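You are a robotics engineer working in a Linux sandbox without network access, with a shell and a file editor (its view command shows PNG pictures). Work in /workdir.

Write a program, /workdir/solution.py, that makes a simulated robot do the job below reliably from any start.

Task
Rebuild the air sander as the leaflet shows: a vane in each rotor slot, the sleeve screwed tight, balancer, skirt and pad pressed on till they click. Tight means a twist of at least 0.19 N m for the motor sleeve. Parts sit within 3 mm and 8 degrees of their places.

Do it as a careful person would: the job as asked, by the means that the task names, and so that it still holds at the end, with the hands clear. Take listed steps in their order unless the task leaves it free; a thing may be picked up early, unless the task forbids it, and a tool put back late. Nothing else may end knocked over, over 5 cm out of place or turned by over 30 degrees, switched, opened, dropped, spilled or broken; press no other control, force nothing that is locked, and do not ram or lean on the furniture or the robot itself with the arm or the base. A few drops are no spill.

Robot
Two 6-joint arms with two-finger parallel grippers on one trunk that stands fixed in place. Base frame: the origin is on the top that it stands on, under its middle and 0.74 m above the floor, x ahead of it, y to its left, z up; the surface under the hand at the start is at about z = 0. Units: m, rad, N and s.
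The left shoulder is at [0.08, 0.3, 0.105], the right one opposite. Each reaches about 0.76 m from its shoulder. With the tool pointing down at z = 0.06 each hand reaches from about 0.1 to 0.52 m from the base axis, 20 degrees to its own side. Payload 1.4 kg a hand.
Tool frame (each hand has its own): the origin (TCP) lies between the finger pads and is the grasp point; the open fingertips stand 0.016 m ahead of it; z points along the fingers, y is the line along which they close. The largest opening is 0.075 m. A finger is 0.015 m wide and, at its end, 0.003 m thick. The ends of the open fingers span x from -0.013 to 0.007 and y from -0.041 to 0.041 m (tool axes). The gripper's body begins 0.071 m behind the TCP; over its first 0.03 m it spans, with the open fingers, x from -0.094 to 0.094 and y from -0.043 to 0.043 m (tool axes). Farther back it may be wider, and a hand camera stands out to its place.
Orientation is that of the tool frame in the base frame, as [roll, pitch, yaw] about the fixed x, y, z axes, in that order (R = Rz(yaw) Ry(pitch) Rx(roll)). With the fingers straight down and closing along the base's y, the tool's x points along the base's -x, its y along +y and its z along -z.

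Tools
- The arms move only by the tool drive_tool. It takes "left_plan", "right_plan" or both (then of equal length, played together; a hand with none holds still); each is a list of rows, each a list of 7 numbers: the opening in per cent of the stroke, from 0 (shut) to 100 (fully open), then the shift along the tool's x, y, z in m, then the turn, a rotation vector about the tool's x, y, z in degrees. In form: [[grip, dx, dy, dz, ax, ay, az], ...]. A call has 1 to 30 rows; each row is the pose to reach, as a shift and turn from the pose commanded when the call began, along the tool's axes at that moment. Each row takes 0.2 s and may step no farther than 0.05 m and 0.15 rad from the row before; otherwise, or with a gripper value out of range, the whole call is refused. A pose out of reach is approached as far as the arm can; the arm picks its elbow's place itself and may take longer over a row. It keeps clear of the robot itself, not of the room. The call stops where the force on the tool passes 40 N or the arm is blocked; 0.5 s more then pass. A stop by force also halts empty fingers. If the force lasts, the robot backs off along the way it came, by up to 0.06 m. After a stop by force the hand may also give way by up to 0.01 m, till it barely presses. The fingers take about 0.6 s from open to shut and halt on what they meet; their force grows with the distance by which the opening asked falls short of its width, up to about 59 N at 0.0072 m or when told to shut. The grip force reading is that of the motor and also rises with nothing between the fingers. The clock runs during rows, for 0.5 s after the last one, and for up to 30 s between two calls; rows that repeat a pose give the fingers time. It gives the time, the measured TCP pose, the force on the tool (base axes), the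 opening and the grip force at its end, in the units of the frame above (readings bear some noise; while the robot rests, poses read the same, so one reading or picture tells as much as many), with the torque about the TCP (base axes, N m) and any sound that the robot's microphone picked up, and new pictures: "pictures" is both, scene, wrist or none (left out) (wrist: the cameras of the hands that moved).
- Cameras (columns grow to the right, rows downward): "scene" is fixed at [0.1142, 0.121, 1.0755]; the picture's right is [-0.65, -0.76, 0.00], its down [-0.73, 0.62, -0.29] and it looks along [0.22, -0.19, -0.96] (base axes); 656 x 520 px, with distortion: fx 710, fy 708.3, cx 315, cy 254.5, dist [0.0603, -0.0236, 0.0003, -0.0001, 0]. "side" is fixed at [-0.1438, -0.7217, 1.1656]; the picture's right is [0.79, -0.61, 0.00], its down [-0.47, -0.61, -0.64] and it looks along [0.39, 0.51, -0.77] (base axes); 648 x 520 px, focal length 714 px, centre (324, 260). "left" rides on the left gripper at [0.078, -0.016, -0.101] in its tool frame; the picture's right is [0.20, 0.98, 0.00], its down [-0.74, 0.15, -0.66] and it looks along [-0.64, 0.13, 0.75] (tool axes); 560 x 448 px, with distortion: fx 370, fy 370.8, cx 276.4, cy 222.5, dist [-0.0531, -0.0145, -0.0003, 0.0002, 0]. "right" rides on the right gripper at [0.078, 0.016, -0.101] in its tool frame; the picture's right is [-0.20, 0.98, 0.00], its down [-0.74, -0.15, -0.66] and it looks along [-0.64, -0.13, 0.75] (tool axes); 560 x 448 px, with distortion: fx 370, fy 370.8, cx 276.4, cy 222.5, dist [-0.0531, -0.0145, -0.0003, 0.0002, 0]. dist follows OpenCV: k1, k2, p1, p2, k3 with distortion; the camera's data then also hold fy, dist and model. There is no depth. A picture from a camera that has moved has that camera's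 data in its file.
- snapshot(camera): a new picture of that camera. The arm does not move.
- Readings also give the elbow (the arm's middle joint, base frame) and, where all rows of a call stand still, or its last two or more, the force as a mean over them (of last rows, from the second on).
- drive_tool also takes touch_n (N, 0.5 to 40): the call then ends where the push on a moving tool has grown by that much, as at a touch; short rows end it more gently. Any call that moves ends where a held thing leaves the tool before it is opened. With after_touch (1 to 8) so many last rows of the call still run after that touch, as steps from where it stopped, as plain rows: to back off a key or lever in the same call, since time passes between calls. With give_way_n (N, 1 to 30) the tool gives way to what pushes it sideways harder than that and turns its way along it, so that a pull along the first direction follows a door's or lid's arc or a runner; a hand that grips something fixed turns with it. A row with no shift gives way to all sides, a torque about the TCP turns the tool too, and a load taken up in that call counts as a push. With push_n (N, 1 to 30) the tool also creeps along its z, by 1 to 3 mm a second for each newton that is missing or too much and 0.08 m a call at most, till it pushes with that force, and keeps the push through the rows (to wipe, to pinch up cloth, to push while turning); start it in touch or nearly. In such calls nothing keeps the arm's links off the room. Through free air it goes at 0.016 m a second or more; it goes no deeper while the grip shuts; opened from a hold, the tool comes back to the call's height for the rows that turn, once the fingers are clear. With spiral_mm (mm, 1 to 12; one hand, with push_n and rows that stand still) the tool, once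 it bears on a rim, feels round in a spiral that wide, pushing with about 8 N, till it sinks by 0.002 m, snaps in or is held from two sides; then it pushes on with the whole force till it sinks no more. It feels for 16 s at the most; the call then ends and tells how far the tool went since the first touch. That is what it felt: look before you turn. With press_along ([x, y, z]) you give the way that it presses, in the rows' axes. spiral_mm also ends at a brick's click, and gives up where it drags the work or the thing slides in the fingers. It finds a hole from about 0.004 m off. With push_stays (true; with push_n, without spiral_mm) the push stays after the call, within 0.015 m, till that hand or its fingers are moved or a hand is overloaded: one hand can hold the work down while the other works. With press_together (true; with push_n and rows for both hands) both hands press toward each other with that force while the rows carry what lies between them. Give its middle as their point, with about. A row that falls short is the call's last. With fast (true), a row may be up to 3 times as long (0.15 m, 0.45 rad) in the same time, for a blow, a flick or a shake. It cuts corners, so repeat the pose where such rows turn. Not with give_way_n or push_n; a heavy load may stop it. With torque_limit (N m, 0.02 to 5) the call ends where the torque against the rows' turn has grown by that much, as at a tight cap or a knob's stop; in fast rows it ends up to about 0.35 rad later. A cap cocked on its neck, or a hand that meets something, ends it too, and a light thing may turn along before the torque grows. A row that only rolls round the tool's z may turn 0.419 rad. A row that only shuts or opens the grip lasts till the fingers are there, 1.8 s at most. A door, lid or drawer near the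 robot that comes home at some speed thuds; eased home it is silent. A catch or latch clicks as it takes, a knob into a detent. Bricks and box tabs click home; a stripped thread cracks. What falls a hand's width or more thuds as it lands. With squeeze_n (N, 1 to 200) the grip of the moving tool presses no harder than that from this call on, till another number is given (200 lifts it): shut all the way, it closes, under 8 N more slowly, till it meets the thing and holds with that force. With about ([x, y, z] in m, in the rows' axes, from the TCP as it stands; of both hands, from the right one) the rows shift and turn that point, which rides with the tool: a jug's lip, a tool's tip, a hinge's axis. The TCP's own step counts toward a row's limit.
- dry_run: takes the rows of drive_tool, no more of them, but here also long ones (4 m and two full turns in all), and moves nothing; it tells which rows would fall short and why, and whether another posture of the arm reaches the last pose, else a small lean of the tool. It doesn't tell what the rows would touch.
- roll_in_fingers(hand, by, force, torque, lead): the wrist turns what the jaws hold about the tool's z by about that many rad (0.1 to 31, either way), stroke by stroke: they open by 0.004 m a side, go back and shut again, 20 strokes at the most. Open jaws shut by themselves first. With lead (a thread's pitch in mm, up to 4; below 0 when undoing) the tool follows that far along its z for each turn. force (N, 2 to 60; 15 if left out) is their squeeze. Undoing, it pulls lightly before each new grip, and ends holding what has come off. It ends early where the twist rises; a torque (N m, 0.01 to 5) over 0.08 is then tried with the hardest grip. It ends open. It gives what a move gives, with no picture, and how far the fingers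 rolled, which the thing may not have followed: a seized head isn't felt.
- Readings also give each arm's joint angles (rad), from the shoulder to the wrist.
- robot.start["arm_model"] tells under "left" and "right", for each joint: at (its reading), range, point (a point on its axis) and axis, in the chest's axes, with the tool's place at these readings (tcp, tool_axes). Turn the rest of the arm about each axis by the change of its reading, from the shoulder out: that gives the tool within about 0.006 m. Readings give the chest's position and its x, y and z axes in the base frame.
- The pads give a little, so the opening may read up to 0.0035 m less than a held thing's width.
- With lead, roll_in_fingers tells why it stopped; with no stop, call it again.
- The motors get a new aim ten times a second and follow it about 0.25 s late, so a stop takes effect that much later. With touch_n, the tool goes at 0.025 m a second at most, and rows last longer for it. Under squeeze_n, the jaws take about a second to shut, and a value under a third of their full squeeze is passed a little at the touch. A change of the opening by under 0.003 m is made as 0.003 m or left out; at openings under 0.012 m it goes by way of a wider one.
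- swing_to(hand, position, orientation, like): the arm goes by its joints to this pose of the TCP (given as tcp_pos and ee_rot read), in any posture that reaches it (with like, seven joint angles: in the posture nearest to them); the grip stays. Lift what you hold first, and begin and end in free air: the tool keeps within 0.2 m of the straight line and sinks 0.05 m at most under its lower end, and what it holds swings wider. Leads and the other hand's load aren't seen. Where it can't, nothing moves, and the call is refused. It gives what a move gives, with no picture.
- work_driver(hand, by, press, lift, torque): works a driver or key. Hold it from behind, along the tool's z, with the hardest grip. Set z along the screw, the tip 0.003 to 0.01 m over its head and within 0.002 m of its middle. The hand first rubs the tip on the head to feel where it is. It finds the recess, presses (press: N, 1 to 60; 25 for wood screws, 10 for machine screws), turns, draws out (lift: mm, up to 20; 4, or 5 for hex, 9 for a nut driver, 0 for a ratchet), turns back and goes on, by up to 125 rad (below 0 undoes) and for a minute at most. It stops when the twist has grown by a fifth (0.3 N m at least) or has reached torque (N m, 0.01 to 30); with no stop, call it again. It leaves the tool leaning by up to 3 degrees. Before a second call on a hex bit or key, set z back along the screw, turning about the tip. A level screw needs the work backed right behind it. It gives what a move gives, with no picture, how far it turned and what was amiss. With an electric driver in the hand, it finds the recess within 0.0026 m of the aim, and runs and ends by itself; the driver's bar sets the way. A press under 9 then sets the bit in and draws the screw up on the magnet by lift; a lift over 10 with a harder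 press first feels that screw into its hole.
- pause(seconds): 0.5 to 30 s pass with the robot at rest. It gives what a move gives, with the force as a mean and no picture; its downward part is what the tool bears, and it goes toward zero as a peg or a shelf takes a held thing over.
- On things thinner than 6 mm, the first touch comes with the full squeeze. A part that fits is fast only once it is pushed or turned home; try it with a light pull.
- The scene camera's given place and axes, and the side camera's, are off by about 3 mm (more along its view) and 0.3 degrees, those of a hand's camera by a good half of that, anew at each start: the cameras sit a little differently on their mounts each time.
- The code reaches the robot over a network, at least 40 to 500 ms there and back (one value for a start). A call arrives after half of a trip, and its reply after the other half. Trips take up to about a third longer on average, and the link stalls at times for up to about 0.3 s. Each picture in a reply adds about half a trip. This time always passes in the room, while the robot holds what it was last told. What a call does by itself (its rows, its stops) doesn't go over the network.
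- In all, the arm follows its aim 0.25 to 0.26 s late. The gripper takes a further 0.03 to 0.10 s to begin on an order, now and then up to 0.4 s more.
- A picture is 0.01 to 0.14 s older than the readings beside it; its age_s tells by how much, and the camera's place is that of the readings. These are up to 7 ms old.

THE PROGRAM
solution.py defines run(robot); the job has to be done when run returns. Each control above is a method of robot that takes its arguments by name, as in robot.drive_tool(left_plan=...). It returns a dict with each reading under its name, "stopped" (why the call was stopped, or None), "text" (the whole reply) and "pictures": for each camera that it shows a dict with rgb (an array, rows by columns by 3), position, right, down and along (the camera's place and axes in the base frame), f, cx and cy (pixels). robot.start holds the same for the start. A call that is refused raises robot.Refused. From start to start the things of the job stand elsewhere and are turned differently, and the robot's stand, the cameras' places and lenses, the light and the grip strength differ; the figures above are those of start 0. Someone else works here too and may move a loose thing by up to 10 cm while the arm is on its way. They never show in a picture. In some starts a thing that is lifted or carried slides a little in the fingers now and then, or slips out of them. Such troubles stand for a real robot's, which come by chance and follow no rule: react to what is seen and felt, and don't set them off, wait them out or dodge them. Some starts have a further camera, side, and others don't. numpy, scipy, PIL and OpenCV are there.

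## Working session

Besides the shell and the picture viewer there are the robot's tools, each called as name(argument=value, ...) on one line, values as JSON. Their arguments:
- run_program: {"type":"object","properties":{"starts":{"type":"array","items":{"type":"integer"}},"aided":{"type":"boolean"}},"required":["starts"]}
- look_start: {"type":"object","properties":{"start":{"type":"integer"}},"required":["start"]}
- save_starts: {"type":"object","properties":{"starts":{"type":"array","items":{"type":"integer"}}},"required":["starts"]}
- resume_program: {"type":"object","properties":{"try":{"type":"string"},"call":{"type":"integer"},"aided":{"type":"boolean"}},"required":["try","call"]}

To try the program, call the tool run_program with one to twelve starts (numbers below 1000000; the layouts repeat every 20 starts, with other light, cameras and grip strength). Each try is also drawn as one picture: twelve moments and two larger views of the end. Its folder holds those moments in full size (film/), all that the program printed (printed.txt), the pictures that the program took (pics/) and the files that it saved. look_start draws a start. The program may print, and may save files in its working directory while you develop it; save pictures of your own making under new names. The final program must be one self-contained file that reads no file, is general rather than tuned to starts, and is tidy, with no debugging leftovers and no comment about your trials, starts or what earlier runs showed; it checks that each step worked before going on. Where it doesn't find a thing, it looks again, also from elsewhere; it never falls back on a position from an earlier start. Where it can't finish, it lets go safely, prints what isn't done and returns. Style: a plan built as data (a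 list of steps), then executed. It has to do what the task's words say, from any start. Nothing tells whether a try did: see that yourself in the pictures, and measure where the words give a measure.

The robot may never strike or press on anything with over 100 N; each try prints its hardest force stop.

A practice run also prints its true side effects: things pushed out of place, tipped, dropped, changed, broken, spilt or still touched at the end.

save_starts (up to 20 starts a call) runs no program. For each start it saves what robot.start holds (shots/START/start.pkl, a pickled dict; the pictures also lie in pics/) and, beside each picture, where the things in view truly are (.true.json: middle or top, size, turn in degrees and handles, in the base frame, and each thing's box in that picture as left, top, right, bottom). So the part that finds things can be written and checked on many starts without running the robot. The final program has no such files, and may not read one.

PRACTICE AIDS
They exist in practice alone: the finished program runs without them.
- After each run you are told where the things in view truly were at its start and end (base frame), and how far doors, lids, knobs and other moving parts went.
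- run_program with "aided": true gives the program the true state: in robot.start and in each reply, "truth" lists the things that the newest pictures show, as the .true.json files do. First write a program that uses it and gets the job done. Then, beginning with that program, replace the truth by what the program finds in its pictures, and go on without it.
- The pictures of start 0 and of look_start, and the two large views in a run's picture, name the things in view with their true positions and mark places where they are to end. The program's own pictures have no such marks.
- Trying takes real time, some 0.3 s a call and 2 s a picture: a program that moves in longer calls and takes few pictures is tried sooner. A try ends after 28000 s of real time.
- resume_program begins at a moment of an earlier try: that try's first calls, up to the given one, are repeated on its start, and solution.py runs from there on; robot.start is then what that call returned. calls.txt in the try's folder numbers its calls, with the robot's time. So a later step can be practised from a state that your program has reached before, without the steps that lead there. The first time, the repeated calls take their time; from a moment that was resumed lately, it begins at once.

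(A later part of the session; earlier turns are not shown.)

```bash
cd /workdir; cat src/a_base.py src/b_vis.py
```

```text
import contextlib
import copy
import functools
import itertools
from collections import namedtuple

import cv2
import numpy as np
from scipy.spatial import ConvexHull
from scipy.spatial.transform import Rotation

MM = 0.001
DEG = np.pi / 180
UP = np.array([0.0, 0.0, 1.0])
HANDS = ("left", "right")


# ---------------------------------------------------------------- poses

def rot(vector):
    return cv2.Rodrigues(np.array(vector, float))[0]


def rotvec(R):
    return Rotation.from_matrix(R).as_rotvec()


def unit(v):
    return np.asarray(v, float) / max(np.linalg.norm(v), 1e-12)


def pose(R, p=(0, 0, 0)):
    T = np.eye(4)
    T[:3, :3], T[:3, 3] = R, p
    return T


def shift(x=0.0, y=0.0, z=0.0):
    return pose(np.eye(3), [x, y, z])


def turn(x=0.0, y=0.0, z=0.0):
    return pose(rot([x, y, z]))


def inv(T):
    return pose(T[:3, :3].T, -T[:3, :3].T @ T[:3, 3])


def apply(T, points):
    return np.asarray(points) @ T[:3, :3].T + T[:3, 3]


def moved(T, twist, about):
    """The pose shifted by twist[:3] and turned by twist[3:] about a point."""
    R = rot(twist[3:])
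    return pose(R, about + twist[:3] - R @ about) @ T


def twist_to(goal, T, about):
    """The twist that moved() needs to bring T to the goal."""
    D = goal @ inv(T)
    return np.r_[apply(D, about) - about, rotvec(D[:3, :3])]


def skew(v):
    return np.cross(np.eye(3), v)


def wrap(angle, period=2 * np.pi):
    return (angle + period / 2) % period - period / 2


def tilt(T):
    return np.arccos(np.clip(T[2, 2], -1, 1))


def levelled(T, about):
    """The pose with that axis made upright which nearly is."""
    axis = T[:3, np.abs(T[2, :3]).argmax()]
    lean = np.cross(axis * np.sign(axis[2]), UP)
    return moved(T, np.r_[0, 0, 0, lean], about) if np.linalg.norm(lean) < 0.17 else T


def yaw(T):
    return np.arctan2(T[1, 0] - T[0, 1], T[0, 0] + T[1, 1])


def toward(heading):
    return np.array([np.cos(heading), np.sin(heading), 0.0])


def tool_axes(heading, lean=0.0, roll=0.0):
    """The fingers down, then leaning toward the heading, then rolled about themselves."""
    return rot([0, 0, heading]) @ rot([0, -lean, 0]) @ np.diag([-1.0, 1, -1]) @ rot([0, 0, roll])


# ---------------------------------------------------------------- solids

class Lathe:
    """A turned solid. The profile runs anticlockwise through (radius, height, mark) in mm.

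    The mark says when a ring shows in a picture: "c" also as a crease, "-" never, else as an outline."""

    def __init__(self, profile, place=np.eye(4), step=2.0):
        self.place, self.back = place, inv(place)
        self.rz = np.array([p[:2] for p in profile], float) * MM
        marks = [p[2] if len(p) > 2 else "o" for p in profile]
        self.run = np.roll(self.rz, -1, 0) - self.rz
        length = np.linalg.norm(self.run, axis=1)
        self.normal = np.c_[self.run[:, 1], -self.run[:, 0]] / length[:, None]
        self.real = self.rz[:, 0] + np.roll(self.rz[:, 0], -1) > 0
        self.middle = apply(place, [0, 0, (self.rz[:, 1].max() + self.rz[:, 1].min()) / 2])
        self.reach = np.hypot(self.rz[:, 0].max(), np.ptp(self.rz[:, 1]) / 2)
        ring, angle, wall, share = [], [], [], []
        for i, mark in enumerate(marks):
            if self.rz[i, 0] > 0:
                n = int(np.clip(round(6.28 * self.rz[i, 0] / MM / step / 8), 2, 9)) * 8
                ring += [i] * n
                angle += list(np.arange(n) * 2 * np.pi / n)
            if self.real[i] and self.normal[i, 0] > 0.2 and length[i] > 1.9 * MM and mark != "-":
                n = max(1, round(length[i] / MM / step))
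                wall += [i] * n
                share += list((np.arange(n) + 0.5) / n)
        ring, c, s = np.array(ring), np.cos(angle), np.sin(angle)
        points = np.c_[self.rz[ring, 0] * c, self.rz[ring, 0] * s, self.rz[ring, 1]]
        faces = [np.c_[n[:, 0] * c, n[:, 0] * s, n[:, 1]] for n in (self.normal[ring - 1], self.normal[ring])]
        marks = np.array(marks)[ring]
        self.cloud = apply(place, points)
        self.rows = np.stack([points, np.c_[-s, c, 0 * c]] + faces, 1)[marks != "-"]
        self.creases = marks[marks != "-"] == "c"
        self.wall, self.share = np.array(wall * 2, int), np.array(share * 2)
        self.side = np.repeat([1.0, -1.0], len(wall))

    def edges(self, eye):
        """The points, tangents and outward normals (0 on a crease) of the edges that face the eye."""
        e = apply(self.back, eye)
        rims = facing(self.rows, self.creases, e)
        r, z = (self.rz[self.wall] + self.run[self.wall] * self.share[:, None]).T
        nr, nz = self.normal[self.wall].T
        cosine = (r - nz * (e[2] - z) / nr) / max(np.hypot(e[0], e[1]), 1e-6)
        angle = np.arctan2(e[1], e[0]) + self.side * np.arccos(np.clip(cosine, -1, 1))
        c, s = np.cos(angle), np.sin(angle)
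        walls = np.stack([np.c_[r * c, r * s, z], np.c_[-nz * c, -nz * s, nr], np.c_[nr * c, nr * s, nz]], 1)
        rows = np.r_[rims, walls[np.abs(cosine) < 1]] @ self.place[:3, :3].T
        rows[:, 0] += self.place[:3, 3]
        return rows

    def hides(self, points, eye):
        p, e = apply(self.back, points), apply(self.back, eye)
        d = (e - p) / np.linalg.norm(e - p, axis=1)[:, None]
        (nr, nz), start, run = self.normal[self.real].T, self.rz[self.real], self.run[self.real]
        h = nr * start[:, 0] + nz * start[:, 1] - nz * p[:, 2:]
        g = -nz * d[:, 2:]
        a = nr ** 2 * (d[:, :2] ** 2).sum(1)[:, None] - g * g
        b = nr ** 2 * (d[:, :2] * p[:, :2]).sum(1)[:, None] - g * h
        disc = b * b - a * (nr ** 2 * (p[:, :2] ** 2).sum(1)[:, None] - h * h)
        hit = np.zeros(len(p), bool)
        for sign in (1, -1):
            s = (-b + sign * np.sqrt(np.maximum(disc, 0))) / np.where(np.abs(a) < 1e-12, 1e-12, a)
            r = np.hypot(p[:, :1] + s * d[:, :1], p[:, 1:2] + s * d[:, 1:2]) - start[:, 0]
            z = p[:, 2:] + s * d[:, 2:] - start[:, 1]
            along = (r * run[:, 0] + z * run[:, 1]) / (run ** 2).sum(1)
            on_face = (along >= 0) & (along <= 1) & (np.abs(r * nr + z * nz) < 1e-5)
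            hit |= ((disc > -1e-14) & (s > 0.8 * MM) & on_face).any(1)
        return hit

    def distance(self, points):
        p = apply(self.back, points)
        start, run = self.rz[self.real], self.run[self.real]
        r, z = np.hypot(p[:, :1], p[:, 1:2]) - start[:, 0], p[:, 2:] - start[:, 1]
        along = np.clip((r * run[:, 0] + z * run[:, 1]) / (run ** 2).sum(1), 0, 1)
        crossing = ((z > 0) != (z > run[:, 1])) & ((z * run[:, 0] - r * run[:, 1]) * run[:, 1] > 0)
        return np.hypot(r - along * run[:, 0], z - along * run[:, 1]).min(1) * (1 - 2 * (crossing.sum(1) % 2))


class Block:
    """A convex solid with the given corners in mm. use(a, b) picks the edges that show in pictures."""

    def __init__(self, corners, step=4.0, creases=False, grown=0.0, use=lambda a, b: True):
        corners = np.array(corners, float)
        hull = ConvexHull(corners * MM)
        self.planes = np.unique(hull.equations.round(7), axis=0) - [0, 0, 0, grown * MM]
        self.middle = (corners.max(0) + corners.min(0)) / 2 * MM
        self.reach = np.linalg.norm(corners * MM - self.middle, axis=1).max() + grown * MM
        self.creases, rows, cloud = creases, [], list(corners * MM)
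        for i, (face, others) in enumerate(zip(hull.simplices, hull.neighbors)):
            for k, j in enumerate(others):
                a, b = corners[np.sort(np.delete(face, k))]
                f, g = hull.equations[[i, j], :3]
                if i < j and f @ g < 0.99:
                    n = max(1, int(np.linalg.norm(b - a) / step))
                    points = (a + (b - a) * (np.arange(n)[:, None] + 1) / (n + 1)) * MM
                    cloud += list(points)
                    rows += [(p, unit(b - a), f, g) for p in points] if use(a, b) else []
        self.rows, self.cloud = np.array(rows).reshape(-1, 4, 3), np.array(cloud)

    def edges(self, eye):
        return facing(self.rows, self.creases, eye)

    def hides(self, points, eye):
        far = np.linalg.norm(eye - points, axis=1)
        rate = (eye - points) / far[:, None] @ self.planes[:, :3].T
        s = -(points @ self.planes[:, :3].T + self.planes[:, 3]) / np.where(np.abs(rate) < 1e-9, 1e-9, rate)
        enter = np.maximum(np.where(rate < 0, s, -9).max(1), 0)
        return np.minimum(np.where(rate >= 0, s, 9).min(1), far) - enter > 0.3 * MM

    def distance(self, points):
        return (points @ self.planes[:, :3].T + self.planes[:, 3]).max(1)


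def unseen(a, b):
    return False


def box(x0, x1, y0, y1, z0, z1, **options):
    return Block([(x, y, z) for x in (x0, x1) for y in (y0, y1) for z in (z0, z1)], **options)


def facing(rows, creases, eye):
    """Of edge points (place, tangent and the normals of both faces), those that the eye sees as an edge."""
    p, t, f, g = rows.transpose(1, 0, 2)
    a, b = ((eye - p) * f).sum(1) > 0, ((eye - p) * g).sum(1) > 0
    return np.stack([p, t, (f + g) * (a != b)[:, None]], 1)[(a != b) | (a & b & creases)]


def hidden(points, eye, bodies):
    """Which points the bodies, each a list of solids with its pose, hide from the eye."""
    out = np.zeros(len(points), bool)
    for solids, T in bodies:
        back = inv(T)
        p, e = apply(back, points), apply(back, eye)
        d = (p - e) / np.linalg.norm(p - e, axis=1)[:, None]
        for solid in solids:
            to = solid.middle - e
            near = ~out & (to @ to - (d @ to) ** 2 < solid.reach ** 2)
            if near.any():
                out[near] = solid.hides(p[near], e)
    return out


def clearance(solids, T, bodies, enough=0.02):
    """The least distance between the solids at a pose and the bodies, as far as it is under enough."""
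    middles, reaches = np.array([s.middle for s in solids]), np.array([s.reach for s in solids])
    for others, P in bodies:
        there = inv(P) @ T
        back, places = inv(there), apply(there, middles)
        for other in others:
            if (np.linalg.norm(places - other.middle, axis=1) - reaches).min() - other.reach < enough:
                for i in np.flatnonzero(other.distance(places) - reaches < enough):
                    enough = min(enough, other.distance(apply(there, solids[i].cloud)).min(),
                                 solids[i].distance(apply(back, other.cloud)).min())
    return enough


# ---------------------------------------------------------------- pictures

class View:
    """A picture with its camera's lens and pose, and the bodies that stood in the way when it was taken."""

    def __init__(self, picture):
        self.rgb = picture["rgb"]
        self.smooth = cv2.GaussianBlur(self.rgb.astype(np.float32), (0, 0), 0.7)
        u, _, v = np.linalg.svd(np.c_[picture["right"], picture["down"], picture["along"]])
        self.T = pose(u @ v, picture["position"])
        self.f = np.array([picture["f"], picture.get("fy", picture["f"])])
        self.c = np.array([picture["cx"], picture["cy"]])
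        self.dist = np.array(picture.get("dist", np.zeros(5)), float)
        self.screens = []

    @property
    def eye(self):
        return self.T[:3, 3]

    def red(self):
        """The same picture with nothing but its red things in it, as bright in shadow as in light."""
        view, redness = copy.copy(self), self.smooth @ np.float32([1, -2, 1])
        peak = cv2.blur(cv2.dilate(cv2.blur(redness, (3, 3)), np.ones((15, 15))), (7, 7))
        view.smooth = np.dstack([redness * 50 / np.maximum(peak, 28)] * 3)
        return view

    def project(self, points):
        X = (np.asarray(points) - self.eye) @ self.T[:3, :3]
        xy = X[..., :2] / np.maximum(X[..., 2:], 1e-3)
        x, y = xy[..., 0], xy[..., 1]
        k1, k2, p1, p2, k3 = self.dist
        r2 = np.minimum(x * x + y * y, 1.5)
        bend = np.stack([2 * p1 * x * y + p2 * (r2 + 2 * x * x), p1 * (r2 + 2 * y * y) + 2 * p2 * x * y], -1)
        return (xy * (1 + r2 * (k1 + r2 * (k2 + r2 * k3)))[..., None] + bend) * self.f + self.c

    def inside(self, uv, border=3):
        return ((uv > border) & (uv < np.array(self.rgb.shape[1::-1]) - 1 - border)).all(-1)

    def rays(self, uv):
        lens = np.array([[self.f[0], 0, self.c[0]], [0, self.f[1], self.c[1]], [0, 0, 1]])
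        xy = cv2.undistortPoints(np.array(uv, float).reshape(-1, 1, 2), lens, self.dist)[:, 0]
        return np.c_[xy, np.ones(len(xy))] @ self.T[:3, :3].T

    def sight_line(self, pixel):
        return self.eye, self.rays([pixel])[0]

    def on_level(self, uv, z):
        d = self.rays(uv)
        return self.eye + d * ((z - self.eye[2]) / np.minimum(d[:, 2], -1e-6))[:, None]

    def sample(self, uv, image=None):
        uv = np.asarray(uv, np.float32)
        image = self.smooth if image is None else image
        return cv2.remap(image, uv[..., 0], uv[..., 1], cv2.INTER_LINEAR, borderMode=cv2.BORDER_REPLICATE)

    def outline(self, solids, T, others=()):
        """The edge points of a body that show: places, pixels and normals in the picture (outward, on an outline)."""
        eye = apply(inv(T), self.eye)
        rows = np.concatenate([s.edges(eye) for s in solids]) @ T[:3, :3].T
        rows[:, 0] += T[:3, 3]
        rows = rows[self.inside(self.project(rows[:, 0]))]
        p, t, out = rows[~hidden(rows[:, 0], self.eye, [(solids, T), *others, *self.screens])].transpose(1, 0, 2)
        uv = self.project(p)
        along = self.project(p + t * 1e-4) - uv
        normal = np.c_[along[:, 1], -along[:, 0]] / np.maximum(np.linalg.norm(along, axis=1), 1e-9)[:, None]
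        outward = ((self.project(p + out * 1e-4) - uv) * normal).sum(1)
        return p, uv, normal * np.where(outward < 0, -1, 1)[:, None]

    def silhouette(self, points):
        """The pixels within the hull of some points."""
        corners = cv2.convexHull(self.project(points).clip(-2000, 2000).round().astype(np.int32))
        return cv2.fillConvexPoly(np.zeros(self.rgb.shape[:2], np.uint8), corners, 1)

    def slopes(self, p, uv, about):
        """How the pixels of points move for a shift and for a turn about a point."""
        grad = np.stack([self.project(p + d) - uv for d in np.eye(3) * 1e-5], -1) * 1e5
        return np.concatenate([grad, np.cross((p - about)[:, None], grad)], -1)

    def match(self, uv, normal, spread):
        """For each edge point, the offset to the likeliest edge in the picture and that edge's strength."""
        reach = int(2.5 * spread + 2.5)
        offsets = np.arange(-reach, reach + 0.1, 0.5)
        line = uv[:, None] + normal[:, None] * offsets[None, :, None]
        along = np.c_[-normal[:, 1], normal[:, 0]][:, None] * 1.3
        colour = (self.sample(line - along) + self.sample(line) + self.sample(line + along)) / 3
        g = np.linalg.norm(colour[:, 2:] - colour[:, :-2], axis=2)
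        left, mid, right = g[:, :-2], g[:, 1:-1], g[:, 2:]
        strength = edge_strength(mid)
        score = strength * ((mid >= left) & (mid > right)) * np.exp(-0.5 * (offsets[2:-2] / (1.3 * spread)) ** 2)
        i, k = np.arange(len(uv)), score.argmax(1)
        a, b, c = left[i, k], mid[i, k], right[i, k]
        offset = offsets[2:-2][k] + 0.25 * (a - c) / np.minimum(a - 2 * b + c, -1e-6)
        return np.where(score[i, k] > 0, offset, 0), strength[i, k] * (score[i, k] > 0)

    @functools.lru_cache(4)
    def ridges(self):
        """How strong an edge runs through each pixel, for eight directions of the edge's normal."""
        gx, gy = [cv2.Sobel(self.smooth, -1, *d, scale=0.125) for d in ((1, 0), (0, 1))]
        xx, yy, xy = [cv2.transform(a, np.ones((1, 3))) for a in (gx * gx, gy * gy, gx * gy)]
        g, angle = np.sqrt(xx + yy), 0.5 * np.arctan2(2 * xy, xx - yy)
        v, u = np.indices(g.shape, dtype=np.float32)
        sides = [cv2.remap(g, u + s * np.cos(angle), v + s * np.sin(angle), cv2.INTER_LINEAR) for s in (-1, 1)]
        on = (g >= sides[0]) & (g > sides[1]) & (g > 5)
        maps, askew = np.zeros((8, *g.shape), np.uint8), wrap(angle[on] - np.arange(8)[:, None] * np.pi / 8, np.pi)
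        maps[:, on] = edge_strength(g[on]) * np.maximum(0, 1 - (askew / 0.5) ** 2) * 255
        return maps

    @functools.lru_cache(10)
    def edge_maps(self, blur):
        """How near each pixel lies to a strong edge of each direction."""
        return np.array([np.minimum(cv2.GaussianBlur(m * np.float32(2.5 * blur), (0, 0), blur), 204).astype(np.uint8) for m in self.ridges()])

    def probes(self, solids, T, about, others):
        """Some of a body's edge points that show: pixels, normals and slopes."""
        p, uv, normal = self.outline(solids, T, others)
        keep = np.linspace(0, len(p) - 1, min(len(p), 150)).astype(int)
        return uv[keep], normal[keep], self.slopes(p[keep], uv[keep], about)

    def votes(self, probes, twists, blur):
        """For each of many small twists of a body, how many of its probes come to lie on edges."""
        (uv, normal, slopes), maps = probes, self.edge_maps(blur)
        sector = np.rint(np.arctan2(normal[:, 1], normal[:, 0]) * 8 / np.pi).astype(int) % 8
        u, v = [np.clip(uv[:, i] + 0.5 + twists @ slopes[:, i].T, 0, maps.shape[2 - i] - 1).astype(int) for i in (0, 1)]
        return maps[sector, v, u].sum(1, dtype=int) / 255


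def edge_strength(step):
    return np.minimum(step ** 2 / (step ** 2 + 10.0 ** 2) * np.sqrt(np.sqrt(step + 10)) / 2.7, 1)


def spread_of(shifts, turns, R=np.eye(3)):
    """The covariance of a pose with these standard deviations along and about the axes R."""
    axes = np.kron(np.eye(2), R)
    return axes @ np.diag(np.r_[np.broadcast_to(shifts, 3), np.broadcast_to(turns, 3)] ** 2) @ axes.T


def search(views, solids, T, prior, about, others, count):
    """Poses within the prior at which many of a body's edges lie on edges in the pictures, the best first."""
    seen = [(view, view.probes(solids, T, about, others)) for view in views]
    seen, root = [(view, probes) for view, probes in seen if len(probes[0])], np.linalg.cholesky(prior)
    if not seen:
        return []
    across = np.concatenate([np.einsum("ni,nij->nj", normal, slopes) for _, (_, normal, slopes) in seen]) @ root
    gains, axes = np.linalg.eigh(across.T @ across / len(across))
    pixels = np.sqrt(np.maximum(gains, 1e-9))
    random = np.random.default_rng(0)
    samples = np.r_[np.zeros((1, 6)), random.normal(size=(3000, 6)) * 1.3]
    blurs = [b for b in (6, 3) if b < pixels.max() * 0.8] + [1.5, 1.5]
    for blur in blurs:
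        score = sum(view.votes(probes, samples @ (root @ axes).T, blur) for view, probes in seen) / len(across)
        score, best = score - 0.004 * (samples ** 2).sum(1), []
        while len(best) < 12 and score.max() > -1:
            best.append(samples[score.argmax()])
            score[np.linalg.norm((samples - best[-1]) * pixels, axis=1) < 1.2 * blur] = -2
        steps = random.normal(size=(len(best), 150, 6)) * np.minimum(0.5 * blur / pixels, 0.7)
        steps[:, 0] = 0
        samples = (np.array(best)[:, None] + steps).reshape(-1, 6)
    return [moved(T, root @ axes @ s, about) for s in best[:count]]


class Fit:
    """A body's pose in some pictures, the share of its edges that bear it out, and its covariance about a point."""

    def __init__(self, views, solids, T, prior, about, others=(), start=None, spreads=(2, 1.4, 1, 0.7)):
        info = np.linalg.inv(prior)
        self.T = T if start is None else start
        for spread in spreads:
            off = twist_to(self.T, T, about)
            H, b, support, self.count = info.copy(), -info @ off, 0.0, 0
            for view in views:
                p, uv, normal = view.outline(solids, self.T, others)
                if len(p):
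                    offset, weight = view.match(uv, normal, spread)
                    J = np.einsum("ni,nij->nj", normal, view.slopes(p, uv, about))
                    w = weight / (1 + (offset / spread) ** 2) / (1.0 + 0.25 * spread ** 2)
                    H, b = H + J.T * w @ J, b + J.T @ (w * offset)
                    support += (weight * np.exp(-0.5 * (offset / 0.8) ** 2)).sum()
                    self.count += len(p)
            self.T = moved(self.T, np.linalg.solve(H, b), about)
        self.cov, self.quality = np.linalg.inv(H), support / max(self.count, 1)
        self.score = support / (self.count + 5) - 0.003 * off @ info @ off


def locate(views, solids, T, prior, about, others=(), tries=3):
    """The best fit of a body that is thought to be at T, give or take the prior."""
    starts = search(views, solids, T, prior, about, others, tries) or [T]
    return max((Fit(views, solids, T, prior, about, others, start) for start in starts), key=lambda fit: fit.score)
```

```bash
cd /workdir; cat src/c_models.py src/d_chain.py src/e_arm.py
```

```text
# ---------------------------------------------------------------- the hand, the work station and the parts

MOUNT = {"left": pose(rot(np.radians([-34.35, -27.92, 74.68])), [0.0775, -0.0157, -0.1012]),
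         "right": pose(rot(np.radians([-29.48, -36.2, 96.83])), [0.0775, 0.0157, -0.1013])}
STROKE = 0.075


@functools.lru_cache(128)
def fingers(gap, grown=0.0):
    """The two fingers in the tool frame, for an opening in mm."""
    def section(side, z, back, inner, outer):
        return [(x, side * (gap / 2 + y), z) for x, y in ((8.4, inner), (8.4, outer), (back, inner), (back, inner + 1))]

    def lengthwise(a, b):
        return abs(a[2] - b[2]) > 5

    solids = []
    for side in (1, -1):
        tip, knee = section(side, 11.2, -4.4, -1.2, 1.65), section(side, -14.9, -26.9, -0.05, 6.25)
        waist, root = section(side, -43.4, -51.6, 1.2, 18.1), section(side, -70, -75, 2.4, 29)
        solids += [Block(tip + knee, 1.5, grown=grown, use=lambda a, b: lengthwise(a, b) or min(a[2], b[2]) > 0),
                   Block(knee + waist, 2.5, grown=grown, use=lengthwise), Block(waist + root, 8, grown=grown, use=unseen)]
    return solids


TIP, JAW_FRONT, JAW_BACK = 16.3 * MM, 8.2 * MM, -8 * MM


@functools.lru_cache(128)
def jaws(gap, grown=0.0):
    """The room that the two fingers take up in the tool frame, for an opening in mm."""
    def section(side, z, back, outer):
        return [(x, side * (gap / 2 + y), z) for x, y in ((8.3, 0), (8.3, outer), (back, 0), (back, min(outer, 3)))]

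    solids = []
    for side in (1, -1):
        tip, knee, root = section(side, 16.3, -8, 3.3), section(side, -15, -27, 7), section(side, -70, -75, 29)
        solids += [Block(tip + knee, 4, grown=grown, use=unseen), Block(knee + root, 8, grown=grown, use=unseen)]
    return solids


PALM = [box(-60, 22, -72, 72, -110, -68, step=15, use=unseen), box(-94, 12, -72, 72, -110, -62, step=15, use=unseen)]
WRIST = [box(-88, 0, -44, 44, -215, -110, step=15, use=unseen), box(0, 104, -42, 42, -150, -104, step=15, use=unseen),
         box(70, 104, -42, 42, -110, -86, step=15, use=unseen)]

BOARD_TOP, PLATE_TOP = 0.012, 0.0252
BOARD = box(-155, 165, -365, 355, 0, 12, step=7, creases=True, use=lambda a, b: min(a[2], b[2]) > 0)
PLATE = box(-65, 65, -90, 70, 14.4, 25.2)
BLOCK = box(10, 60, 130, 180, 12, 23.6, creases=True)
RACK = box(93.4, 117.5, 121.5, 318, 12, 18.4, step=6, creases=True)
SLABS = [BOARD, PLATE, BLOCK, RACK]
ALONG_HANDLE = pose(rot([np.pi / 2, 0, 0]), [0, 0, 0.0519])
SANDER = [
    Lathe([(0, 25, "-"), (31, 25, "-"), (31, 45, "-"), (30.5, 52), (29.8, 57), (29.1, 62), (26, 66, "-"), (22, 67.5, "-"), (0, 67.5, "-")]),
    Lathe([(0, 67.5, "-"), (23.55, 67.9), (23.55, 79.4), (22.85, 80.1), (21.5, 80.1, "-"), (20.5, 79, "-"), (20.5, 74, "-"), (0, 74, "-")]),
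    Lathe([(31, 25, "-"), (38, 25, "-"), (38, 48, "-"), (31, 48, "-")]),
    Lathe([(0, 20, "-"), (11.6, 20, "-"), (11.6, 40), (11.6, 66), (0, 66, "-")], ALONG_HANDLE),
    Lathe([(0, 66, "-"), (5.85, 66), (5.85, 94), (0, 94, "-")], ALONG_HANDLE),
    box(38, 70, -14, 14, 36, 49, use=unseen)]
STATION = SLABS + SANDER
RACK_PLACES = [pose(rot([0, 0, -np.pi / 2]), [0.105, 0.143 + 0.038 * k, BOARD_TOP]) for k in range(5)]
TABLE = [box(-900, 900, -1200, 1200, -50, 0, step=999, use=unseen)]
SHEET = [Block([(x + d, y, z) for x, z in ((0, 5), (160, 266)) for y in (-210, 210) for d in (0, 2)], 8)]
LEAFLET = [Block([(x, y, z) for x, z in ((-7, 0), (220, 0), (220, 272), (158, 272)) for y in (-216, 216)], 20, use=unseen)]

SLOTS = 5
SLOT_PITCH = 2 * np.pi / SLOTS


def sector(inner, outer, z0, z1, **options):
    """A slice of a disc with the given (radius, angle) corners inside and outside."""
    return Block([(r * np.cos(a), r * np.sin(a), z) for r, a in inner + outer for z in (z0, z1)], 1.5, True, **options)


def rotor_solids():
    def shows(a, b):
        return a[2] == b[2] or abs(wrap(np.arctan2(a[1], a[0]), SLOT_PITCH)) < 0.2

    half = np.arcsin(1.95 / 14)
    lobes = [sector([(3.3, a + SLOT_PITCH / 2)], [(14, a + b) for b in np.linspace(half, SLOT_PITCH - half, 5)], 10, 30, use=shows)
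             for a in np.arange(SLOTS) * SLOT_PITCH]
    return lobes + [Lathe([(0, 0, "-"), (3.3, 0), (4.1, 0.8), (4.1, 10, "-"), (5, 10, "-"), (5, 30), (5, 55.1, "c"), (4.1, 56), (0, 56, "-")])]


def balancer_solids():
    def shows(a, b):
        return abs(a[1] + b[1]) > 1

    weight = sector([], [(16.5, np.pi + a) for a in np.linspace(-1.11, 1.11, 5)], 0, 12, use=shows)
    return [Lathe([(5, 0, "-"), (10, 0), (10, 10.6, "c"), (8.6, 12), (0, 12, "-"), (0, 9, "-"), (5, 9, "-")]), weight,
            Lathe([(0, 12, "-"), (5, 12), (5, 19, "c"), (4, 20), (0, 20, "-")], shift(PIN))]


PIN = 0.002
SHAPES = {
    "rear plate": [Lathe([(0, 0, "-"), (19.8, 0), (19.8, 14.7, "c"), (16.8, 14.7, "-"), (16.8, 17, "c"), (5.3, 17), (4.5, 16.2), (4.5, 6, "-"), (0, 6, "-")])],
    "rotor": rotor_solids(),
    "cylinder": [Lathe([(17.1, 0), (19.9, 0), (19.9, 21.8, "c"), (17.1, 21.8, "c")])],
    "vane": [box(-5, 5, -1.5, 1.5, 0, 20, step=1.0)],
    "front plate": [Lathe([(5.4, 0), (19.9, 0), (19.9, 10.6, "c"), (6.3, 10.7), (5.4, 9.8)])],
    "sleeve": [Lathe([(23.6, 0, "-"), (27.45, 0), (27.45, 48.3, "c"), (24.5, 48.3, "-"), (24.5, 54.8), (11.8, 54.8, "c"), (11.8, 52, "-"), (23.6, 52, "-")])],
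    "balancer": balancer_solids(),
    "skirt": [Lathe([(24.9, 0), (28.55, 0), (28.55, 17.5, "c"), (24.9, 17.5, "c")])],
    "pad": [Lathe([(5, 0, "-"), (17.8, 0), (17.8, 11.5, "-"), (25.15, 11.5), (25.15, 21.8, "c"), (0, 21.8, "-"), (0, 8, "-"), (5, 8, "-")])]}


# ---------------------------------------------------------------- arms

JOINTS = [0, 1, 3, 4, 5, 6]


class Chain:
    """The kinematics of one arm as its motors read. Works on single postures and on stacks of them."""

    def __init__(self, start, hand):
        model = start["arm_model"][hand]
        chest = pose(np.array(start["chest axes"]).T, start["chest position"])
        self.at, self.range = np.array(model["at"])[JOINTS], np.array(model["range"])[JOINTS]
        self.point = apply(chest, np.array(model["point"])[JOINTS])
        self.axis = np.array([unit(chest[:3, :3] @ model["axis"][j]) for j in JOINTS])
        u, _, v = np.linalg.svd(np.array(model["tool_axes"]).T)
        self.tool = chest @ pose(u @ v, model["tcp"])
        self.screws = np.zeros((6, 4, 4))
        for screw, axis, point in zip(self.screws, self.axis, self.point):
            screw[:3, :3], screw[:3, 3] = skew(axis), np.cross(point, axis)

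    def links(self, q):
        """The tool's pose, and a point and the direction of each joint's axis."""
        angle = (np.asarray(q) - self.at)[..., None, None]
        steps = np.eye(4) + np.sin(angle) * self.screws + (1 - np.cos(angle)) * (self.screws @ self.screws)
        T, points, axes = np.eye(4), [], []
        for i in range(6):
            T = T @ steps[..., i, :, :]
            points.append(T[..., :3, :3] @ self.point[i] + T[..., :3, 3])
            axes.append(T[..., :3, :3] @ self.axis[i])
        return T @ self.tool, np.stack(points, -2), np.stack(axes, -2)

    def forward(self, q):
        return self.links(q)[0]

    def jacobian(self, q, point=None):
        T, points, axes = self.links(q)
        point = T[..., None, :3, 3] if point is None else point
        return T, np.concatenate([np.cross(axes, point - points), axes], -1).swapaxes(-1, -2)

    def inverse(self, goal, q=None):
        """The joint angles for a tool pose, and how far they stay inside their ranges (negative: no such posture)."""
        if q is None:
            q = np.tile(self.at, goal.shape[:-2] + (1,))
            to, now = goal[..., :2, 3] - self.point[0, :2], self.tool[:2, 3] - self.point[0, :2]
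            q[..., 0] += (np.arctan2(to[..., 1], to[..., 0]) - np.arctan2(now[1], now[0])) * self.axis[0, 2]
            twist = self.forward(q)[..., :3, :3].swapaxes(-1, -2) @ goal[..., :3, :3]
            spin = np.arctan2(twist[..., 1, 0] - twist[..., 0, 1], twist[..., 0, 0] + twist[..., 1, 1])
            q[..., 5] += spin * np.sign(self.axis[5] @ self.tool[:3, 2])
        q = q + np.zeros(goal.shape[:-2] + (6,))
        for _ in range(25):
            T, J = self.jacobian(q)
            error = np.concatenate([goal[..., :3, 3] - T[..., :3, 3], rotvec(goal[..., :3, :3] @ T[..., :3, :3].swapaxes(-1, -2))], -1)
            miss = np.abs(error).max(-1)
            if miss.max() < 1e-6:
                break
            Jt = J.swapaxes(-1, -2)
            step = np.linalg.solve(Jt @ J + 1e-5 * np.eye(6), Jt @ error[..., None])[..., 0]
            q = q + step / np.maximum(1, np.abs(step).max(-1, keepdims=True) / 0.4)
        middle = self.range.mean(1)
        q = middle + wrap(q - middle)
        return q, np.where(miss < 1e-4, self.margin(q), -9.0)

    def margin(self, q):
        return np.minimum(q - self.range[:, 0], self.range[:, 1] - q).min(-1)


STIFFNESS = np.array([80.0, 80, 80, 10, 10, 10])
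LAG = np.array([[7.5, 16, 13, 17, 14.5, 16], [-7.5, -19, -19, -17, -14.5, -16]]) * 1e-3
SLACK = np.array([3, 1, 1, 1, 2, 1]) * 1e-3
JITTER = np.array([4.5, 2.5, 2.5, 2.2, 6, 2.0]) * 1e-3
ROW_SHIFT, ROW_TURN, ROWS = 0.047, 0.14, 30


class Failed(Exception):
    """A step, or one try at it, did not work."""


class Arm:
    """One arm: what its motors aim at, how they lag, and what the pictures have shown of its true pose."""

    def __init__(self, cell, hand):
        self.cell, self.hand, self.chain = cell, hand, Chain(cell.robot.start, hand)
        self.side = 1 if hand == "left" else -1
        self.q = self.aim = None
        self.lag, self.slack, self.driven = LAG.copy(), np.zeros(6), np.zeros(6)
        self.base, self.tip, self.local, self.mount = np.eye(4), np.eye(4), np.eye(4), MOUNT[hand]
        self.offset, self.play = np.zeros(6), -np.array([3, 0, 0, 0, 2, 1]) * 1e-3
        self.cov = np.diag(np.r_[[0.02] * 6, [0.003] * 6, [0.005] * 3, [0.05] * 3, [0.008, 0.008, 0.004], [0.01] * 3] ** 2)
        self.opening, self.gap = STROKE, STROKE
        self.load, self.grip, self.hold, self.weight = None, None, None, 0.0

    def read(self, reply):
        R = Rotation.from_euler("xyz", reply[self.hand + "_ee_rot"]).as_matrix()
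        q, _ = self.chain.inverse(pose(R, reply[self.hand + "_tcp_pos"]), np.array(reply[self.hand + "_joint angles"])[JOINTS])
        if self.q is not None:
            step = q - self.q
            real = (np.abs(step) > 0.004) | (self.driven * step > 0.001)
            self.slack = np.clip(self.slack + step * real / SLACK, -1, 1)
        self.driven = np.zeros(6)
        self.q, self.gap = q, max(reply[self.hand + "_finger_gap"], 0.0)

    # Where the tool truly is, in the station's frame.

    def model(self, q):
        return self.base @ self.chain.forward(q + self.offset + self.play * self.slack) @ self.tip

    def pose(self, q=None):
        return self.local @ self.model(self.q if q is None else q)

    def posture(self, T, near=None):
        """The joint readings at which the tool has a pose, and their margin to the joints' ends."""
        extra = self.offset + self.play * self.slack
        q, margin = self.chain.inverse(inv(self.local @ self.base) @ T @ inv(self.tip), None if near is None else near + extra)
        return q - extra, np.where((margin > -9) & self.unfolded(q), self.chain.margin(q - extra), -9.0)

    def jacobian(self, point, q=None):
        q = self.q if q is None else q
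        _, J = self.chain.jacobian(q + self.offset, apply(inv(self.base), point))
        return np.kron(np.eye(2), self.base[:3, :3]) @ J

    @property
    def foot(self):
        return apply(self.base, self.chain.point[0])

    def heading(self, point):
        return np.arctan2(*(point - self.foot)[1::-1])

    def camera(self):
        """The camera's pose by the model, its covariance, and how it changes with the model's numbers."""
        T = self.model(self.q)
        eye = apply(T, self.mount[:3, 3])
        J, lever = self.jacobian(eye), [np.block([[np.eye(3), -skew(eye - p)], [np.zeros((3, 3)), np.eye(3)]]) for p in (T[:3, 3], self.foot)]
        slopes = np.hstack([J, J * self.slack, lever[0] @ np.kron(np.eye(2), T[:3, :3]), lever[1]])
        return T @ self.mount, slopes @ self.cov @ slopes.T + spread_of(0.6 * MM, 0.0025), slopes

    def learn(self, seen, cov):
        """Takes in the camera's pose as a picture shows it."""
        T, prior, slopes = self.camera()
        gain = self.cov @ slopes.T @ np.linalg.inv(prior)
        change = gain @ twist_to(seen, T, T[:3, 3])
        self.cov = self.cov - gain @ (prior - cov) @ gain.T
        self.offset, self.play = self.offset + change[:6], self.play + change[6:12]
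        self.tip = self.tip @ pose(rot(change[15:18]), change[12:15])
        self.base = moved(self.base, change[18:], self.foot)
        self.local = seen @ inv(self.model(self.q) @ self.mount)

    # What the arm takes up.

    def bodies(self, q=None, gap=None, grown=0.0):
        return [(jaws(round((self.gap if gap is None else gap) / MM), grown) + PALM + WRIST, self.pose(q))]

    def limbs(self, q=None):
        """Points along the arm from the elbow to the palm."""
        q = self.q if q is None else q
        T, points, _ = self.chain.links(q + self.offset)
        line = apply(self.base, np.r_[points[2:5], [apply(T, [-0.03, 0, -0.13])]])
        return np.concatenate([np.linspace(a, b, 5) for a, b in zip(line, line[1:])])

    def unfolded(self, q, lenience=0.0):
        """Whether the hand and its camera keep away from the arm's own base and from the trunk."""
        T = self.chain.forward(q)
        points = (T[..., None, :3, :3] @ np.array([[0.088, 0, -0.11], [0, 0, 0]])[..., None])[..., :2, 0] + T[..., None, :2, 3]
        return (np.linalg.norm(points - self.chain.point[0, :2], axis=-1).min(-1) > 0.108 - lenience) & (np.linalg.norm(points, axis=-1).min(-1) > 0.123 - lenience)

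    # Moving.

    def send(self, aims, leeway=0.12, **options):
        """Has the motors aim at these postures one row after another."""
        steps = [self.aim]
        for aim in np.clip(aims, *self.chain.range.T):
            a, b = self.chain.forward(np.array([steps[-1], aim]))
            size = max(np.linalg.norm(b[:3, 3] - a[:3, 3]) / ROW_SHIFT, np.linalg.norm(rotvec(a[:3, :3].T @ b[:3, :3])) / ROW_TURN)
            steps += list(np.linspace(steps[-1], aim, 2 if size < 1 else int(size * 1.1) + 2)[1:])
        for first in range(1, len(steps), ROWS):
            chunk = np.array(steps[first:first + ROWS])
            rows = inv(self.chain.forward(self.aim)) @ self.chain.forward(chunk)
            plan = np.c_[np.full(len(rows), self.opening / STROKE * 100), rows[:, :3, 3], rotvec(rows[:, :3, :3]) / DEG]
            reply = self.cell.call("drive_tool", pictures="none", **{self.hand + "_plan": plan.tolist()}, **options)
            self.aim = chunk[-1]
            if reply["stopped"] or np.abs(self.aim - self.q).max() > leeway:
                self.swing(self.q)
                raise Failed(f"the {self.hand} arm was stopped: {reply['stopped'] or 'it fell short'}")

    def swing(self, q):
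        T = self.chain.forward(q)
        self.cell.call("swing_to", hand=self.hand, position=T[:3, 3].tolist(), orientation=Rotation.from_matrix(T[:3, :3]).as_euler("xyz").tolist())
        self.aim = q

    def follow(self, path, wait=2, preload=0.0, free=True):
        """Moves through the postures, aiming ahead of each joint by its friction. preload adds to the aim."""
        path, start = np.array(path), self.q
        aims, way = [], np.zeros(6)
        for step, q, extra in zip(np.diff(np.r_[[start], path], axis=0), path, np.zeros(path.shape) + preload):
            way = np.where(np.abs(step) > 1e-4, np.sign(step), way)
            aims.append(q + self.lead(way) + self.bearing(q) + extra)
        self.driven = way
        self.send(aims + aims[-1:] * wait, 0.12 if free else 0.6)
        wanted, went = path[-1] - start, self.q - start
        if free and np.abs(wanted).max() < 0.08:
            gain = np.where(went * way < 0.001, 0.8, 0.3) * (wanted * way > 0.001)
            self.lag += gain * np.clip(wanted - went, -0.005, 0.005) * [way > 0, way < 0]
            self.lag = np.clip(self.lag, LAG - 0.012, LAG + 0.012)
        dbg.moved(self, wanted, went, free)  #D

    def lead(self, way):
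        """How far the aim has to lead each joint for it to move this way, or to rest."""
        return np.choose(np.sign(way).astype(int) + 1, [self.lag[1], self.lag.mean(0), self.lag[0]])

    def bearing(self, q):
        """How far the aim has to lead for the arm to bear its load."""
        return self.push(self.pose(q)[:3, 3], UP * self.weight, q=q) if self.weight else 0.0

    def push(self, point, force, torque=(0, 0, 0), q=None):
        """How far the aim has to lead for the tool to give a force and a torque at a point."""
        return np.r_[force, torque] @ self.jacobian(point, q) / STIFFNESS

    def line(self, goal, step=0.012, start=None):
        """The postures along a straight line to a pose."""
        T, near = self.pose(start), self.q if start is None else start
        twist = twist_to(goal, T, T[:3, 3])
        n = int(max(np.linalg.norm(twist[:3]) / step, np.linalg.norm(twist[3:]) / 0.1)) + 1
        path, margin = self.posture(np.array([moved(T, twist * (k + 1) / n, T[:3, 3]) for k in range(n)]), near)
        if margin.min() < -0.02:
            raise Failed(f"the {self.hand} arm cannot reach there")
        return path

    def slide(self, goal, step=0.012):
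        self.follow(self.line(goal, step))

    def dip(self, point, depth):
        """Lowers a point of the tool until it may touch. The shoulder alone moves, which keeps it on its line."""
        step = np.eye(6)[1] * -depth / self.jacobian(point)[2, 1]
        self.follow(np.linspace(self.q, self.q + step, int(abs(depth) / (3 * MM)) + 2)[1:], free=False)

    def best_step(self, twist, point, weights):
        """The joint step for a small twist of a point. Each joint that moves adds jitter, so few are used."""
        J, wanted = weights @ self.jacobian(point), weights @ twist
        best = wanted @ wanted, np.zeros(6)
        for choice in range(1, 64):
            used = [j for j in range(6) if choice >> j & 1]
            step = np.zeros(6)
            step[used] = np.linalg.solve(J[:, used].T @ J[:, used] + 30 * np.eye(len(used)), J[:, used].T @ wanted)
            cost = ((J @ step - wanted) ** 2).sum() + ((J[:, used] * JITTER[used]) ** 2).sum() * 0.5
            if cost < best[0] and self.chain.margin(self.q + step) > 0:
                best = cost, step
        return best[1]

    def settle(self, goal, point, spread, tries=5):
        """Nudges the tool until it is at the goal within the spread, a covariance about the point. Tells whether it moved."""
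        weights = np.linalg.cholesky(np.linalg.inv(spread)).T
        for count in range(tries):
            twist = twist_to(goal, self.pose(), point)
            step = self.best_step(twist, point, weights)
            if np.linalg.norm(weights @ twist) < 1 or not step.any():
                return count > 0
            self.follow([self.q + step])
        return True

    def set_opening(self, opening, squeeze=None):
        self.opening = opening
        self.send([self.q + self.lag.mean(0) + self.bearing(self.q)] * 2, 0.6, **({} if squeeze is None else {"squeeze_n": squeeze}))
```

```bash
cd /workdir; cat src/f_cell.py
```

```text
# ---------------------------------------------------------------- the cell: looking and getting about

class Lost(Failed):
    """A part is not where it was thought to be."""

    def __init__(self, part, where):
        super().__init__(f"the {part.kind} is not {where}")
        self.part = part


class Part:
    """A part of the sander and what is known of it."""

    def __init__(self, kind):
        self.kind, self.solids = kind, SHAPES[kind]
        self.cloud = np.concatenate([s.cloud for s in self.solids])
        self.height, self.radius = self.cloud[:, 2].max(), np.hypot(*self.cloud[:, :2].T).max()
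        self.period = {"rotor": SLOT_PITCH, "vane": np.pi, "balancer": 2 * np.pi}.get(kind, 1e-6)
        self.T, self.last, self.seated, self.clicked = None, None, False, False
        self.tried, self.shunned = None, []

    def like(self, T, other):
        """Of the poses in which the part looks as it does at T, the one nearest to the other."""
        angle = yaw(inv(T) @ other)
        return T @ turn(z=angle - wrap(angle, self.period))

    def upturned(self, T):
        return T @ shift(z=self.height) @ turn(x=np.pi)

    def lose(self):
        if self.T is not None:
            self.T, self.last = None, self.T

    def middle(self, T=None):
        return apply(self.T if T is None else T, [0, 0, self.height / 2])

    def find(self, views, T, prior, others, tries=3):
        """The part's best fit in the pictures, near a pose."""
        if self.kind == "vane":
            views = [view.red for view in views if view.inside(view.project(self.middle(T)), -30)]
        fit = locate(views, self.solids, T, prior, self.middle(T), others, tries)
        dbg.quiet or dbg.fitted(self, views, fit, T, others)  #D
        return fit


class Cell:
    """The robot, the station and the parts. Poses are in the station's frame: on the table under the sander's axis."""

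    def __init__(self, robot):
        self.robot = robot
        self.arms = [Arm(self, hand) for hand in HANDS]
        self.parts = [Part(kind) for kind in SHAPES for _ in range(SLOTS if kind == "vane" else 1)]
        self.room = [(TABLE, np.eye(4)), (LEAFLET, shift(0.175, -0.11)), (LEAFLET, shift(0.175, 0.11))]
        for arm in self.arms:
            arm.read(robot.start)

    def call(self, name, **arguments):
        try:
            reply = getattr(self.robot, name)(**arguments)
        except self.robot.Refused as refusal:
            raise Failed(f"{name} was refused: {refusal}") from None
        dbg.called(self, name, arguments, reply)  #D
        for arm in self.arms if name != "snapshot" else ():
            arm.read(reply)
            if arm.load and any(sound in str(reply.get("heard")) for sound in ("snap", "click")):
                arm.load.clicked = True
        return reply

    def other(self, arm):
        return self.arms[arm is self.arms[0]]

    def part(self, kind):
        return next(part for part in self.parts if part.kind == kind)

    def things(self, *leave_out):
        """The parts that rest somewhere, as bodies."""
        held = [arm.load for arm in self.arms]
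        return [(p.solids, p.T) for p in self.parts if p.T is not None and p not in held and p not in leave_out]

    def carried(self, *leave_out):
        return [(arm.load.solids, arm.pose() @ arm.hold) for arm in self.arms if arm.load and arm.load not in leave_out]

    def obstacles(self, *leave_out):
        return [(STATION, np.eye(4))] + self.room + self.things(*leave_out)

    # Looking.

    def find_mount(self, arm, picture):
        """Corrects the camera's place on the hand from the fingers in its picture."""
        view = View(picture)
        view.T, view.screens = MOUNT[arm.hand], [(PALM, np.eye(4))]
        fit = locate([view], fingers(round(arm.gap / MM, 1)), np.eye(4), spread_of(1.7 * MM, 0.003), view.eye)
        arm.mount = inv(fit.T) @ MOUNT[arm.hand]

    def look(self, arm):
        """A picture from the hand, with the camera's pose taken from the station in it."""
        view = View(self.call("snapshot", camera=arm.hand)["pictures"][arm.hand])
        own, hands = fingers(round(arm.gap / MM * 2) / 2, 0.7) + PALM, self.other(arm).bodies(grown=2.0)
        for _ in range(3):
            view.T, prior, _ = arm.camera()
            view.screens = [(own, view.T @ inv(arm.mount))] + hands
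            fit = locate([view], STATION, np.eye(4), prior, view.eye, self.things() + self.carried(), tries=2)
            rough = np.trace(prior[3:, 3:]) > 0.02 ** 2
            if fit.quality < 0.42 or fit.count < (150 if rough else 20):
                arm.local = np.eye(4)
                break
            arm.learn(inv(fit.T) @ view.T, fit.cov + (prior * 0.02 if rough else 0))
            if not rough:
                break
        view.T, view.screens = arm.pose() @ arm.mount, [(own, arm.pose())] + hands
        dbg.looked(self, arm, view, fit, prior)  #D
        return view

    def aim_camera(self, arm, point, distance, elevation, beside=()):
        """Takes the hand to where its camera sees a point and leaves the other arm room for the postures beside."""
        choices = list(itertools.product((0, 0.3, -0.3, 0.6, -0.6, 0.9, -0.9), (0, 0.15, -0.15, -0.3, -0.45), (0, 0.025, 0.05, 0.08, 0.12), (0.12, 0.3, -0.05)))
        choices.sort(key=lambda c: abs(c[0]) * 0.7 + abs(c[1]) * 2 + c[2] * 12 + abs(c[3] - 0.12))
        poses = []
        for swerve, steeper, farther, below in choices:
            heading, angle = arm.heading(point) + swerve, elevation + steeper
            R = tool_axes(heading, 0.86 - angle + below)
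            eye = point + (distance + farther) * (UP * np.sin(angle) - toward(heading) * np.cos(angle))
            poses.append(pose(R, eye - R @ (arm.mount[:3, 3] * [1, 0, 1])))
        free = (q for q, margin in zip(*arm.posture(np.array(poses)))
                if margin > 0.04 and self.room_for(arm, q, self.obstacles(), 0.016) >= 0.016 and all(self.apart(arm, q, b) > 0.01 for b in beside))
        arm.opening = STROKE
        for from_afar, postures in enumerate(itertools.tee(itertools.islice(free, 8))):
            if from_afar:
                self.go(arm, self.way(arm, self.parking(arm)))
            for q in postures:
                if self.way(arm, q, alone=not beside):
                    return self.travel(arm, q)
        raise Failed(f"the {arm.hand} camera cannot get a view")

    # Getting about.

    def room_for(self, arm, q, bodies, enough, gap=None):
        """How far the hand and its load stay from the bodies at a posture."""
        (solids, T), = arm.bodies(q, gap)
        room = clearance(solids, T, bodies, enough)
        return clearance(arm.load.solids, T @ arm.hold, bodies, room) if arm.load else room

    def apart(self, arm, q, other_q=None):
        """How much room is left between the arms beyond what the robot keeps by itself."""
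        other = self.other(arm)
        limbs, hands = [arm.limbs(q), other.limbs(other_q)], arm.bodies(q) + other.bodies(other_q)
        crosswise = min(s.distance(apply(inv(T), points)).min() for (_, T), points in zip(hands, limbs[::-1]) for s in PALM + WRIST)
        return min(np.linalg.norm(limbs[0][:, None] - limbs[1], axis=2).min() - 0.13, crosswise - 0.07, clearance(*hands[0], hands[1:], 0.05) - 0.022)

    def raised(self, arm, q, level, radius=0.0):
        """The posture lifted by shoulder and elbow until the tool is at least at a level, and so far from the arm's base."""
        q, place = q.copy(), arm.pose(q)[:3, 3]
        rise = max(level - place[2], 0) * UP + max(radius - np.linalg.norm((place - arm.foot)[:2]), 0) * toward(arm.heading(place))
        for _ in range(4):
            q[1:3] += np.linalg.lstsq(arm.jacobian(arm.pose(q)[:3, 3], q)[:3, 1:3], rise / 4, rcond=None)[0]
        return np.clip(q, *(arm.chain.range + [0.02, -0.02]).T) if rise.any() else q

    def between(self, arm, a, b, step):
        size = max(np.linalg.norm(arm.pose(a)[:3, 3] - arm.pose(b)[:3, 3]), np.abs(b - a).max() * 0.28)
        return list(np.linspace(a, b, int(size / step) + 2)[1:]) if size > 0 else []

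    def way(self, arm, goal, alone=False):
        """The corners of a way to a posture that keeps clear of everything, or None."""
        bodies, ends = self.obstacles(), [arm.q, goal]
        rooms = [self.room_for(arm, q, bodies, 0.015) - 0.001 for q in ends]
        places = [arm.pose(q)[:3, 3] for q in ends]
        closest = min(0, self.apart(arm, arm.q) - 0.002)

        def free(q, lenience):
            place, share = arm.pose(q)[:3, 3], 1 if lenience < 0.01 else 0.7
            wanted = min(0.014, *[min(room, room * share) + 0.12 * max(np.linalg.norm(place - p) + min(room, 0) * 3 - lenience, 0)
                                  for room, p in zip(rooms, places)])
            return (self.room_for(arm, q, bodies, max(wanted, 0)) >= wanted and arm.limbs(q)[:, 2].min() > 0.09
                    and (alone or self.apart(arm, q) >= closest) and (arm.unfolded(q, 0.012) or not arm.unfolded(arm.q, 0.01)))

        levels = [0.0, 0.07, 0.1, 0.13, 0.16, 0.19, 0.22, 0.26]
        if np.linalg.norm((places[0] - places[1])[:2]) > 0.08:
            levels = levels[3 if arm.load else 2:]
        for lenience, radius, level in itertools.product((0.005, 0.02, 0.06, 0.15), (0.0, 0.24, 0.29), levels):
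            corners = [arm.q] + [self.raised(arm, q, level, radius) for q in ends] + [goal]
            if all(free(q, lenience) for a, b in zip(corners, corners[1:]) for q in self.between(arm, a, b, 0.011)):
                return corners
        return None

    def travel(self, arm, goal):
        """Takes the arm to a posture. The other arm makes way if it has to."""
        corners = self.way(arm, goal)
        if corners is None and self.way(arm, goal, alone=True) is not None:
            other = self.other(arm)
            for bearing in (0.15, 0.8):
                if corners is None:
                    self.go(other, self.way(other, self.parking(other, bearing)))
                    corners = self.way(arm, goal)
        self.go(arm, corners)

    def go(self, arm, corners):
        if corners is None:
            raise Failed(f"there is no free way for the {arm.hand} arm")
        legs = [self.between(arm, a, b, 0.035) for a, b in zip(corners, corners[1:])]
        path = [q for leg in legs for q in leg + leg[-1:]]
        if path:
            arm.follow(path, wait=1)

    def park(self, arm):
        self.travel(arm, self.parking(arm))

    def parking(self, arm, bearing=0.15):
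        bearing *= arm.side
        return arm.posture(pose(tool_axes(bearing, 0.45), arm.foot * [1, 1, 0] + toward(bearing) * 0.28 + UP * 0.2))[0]
```

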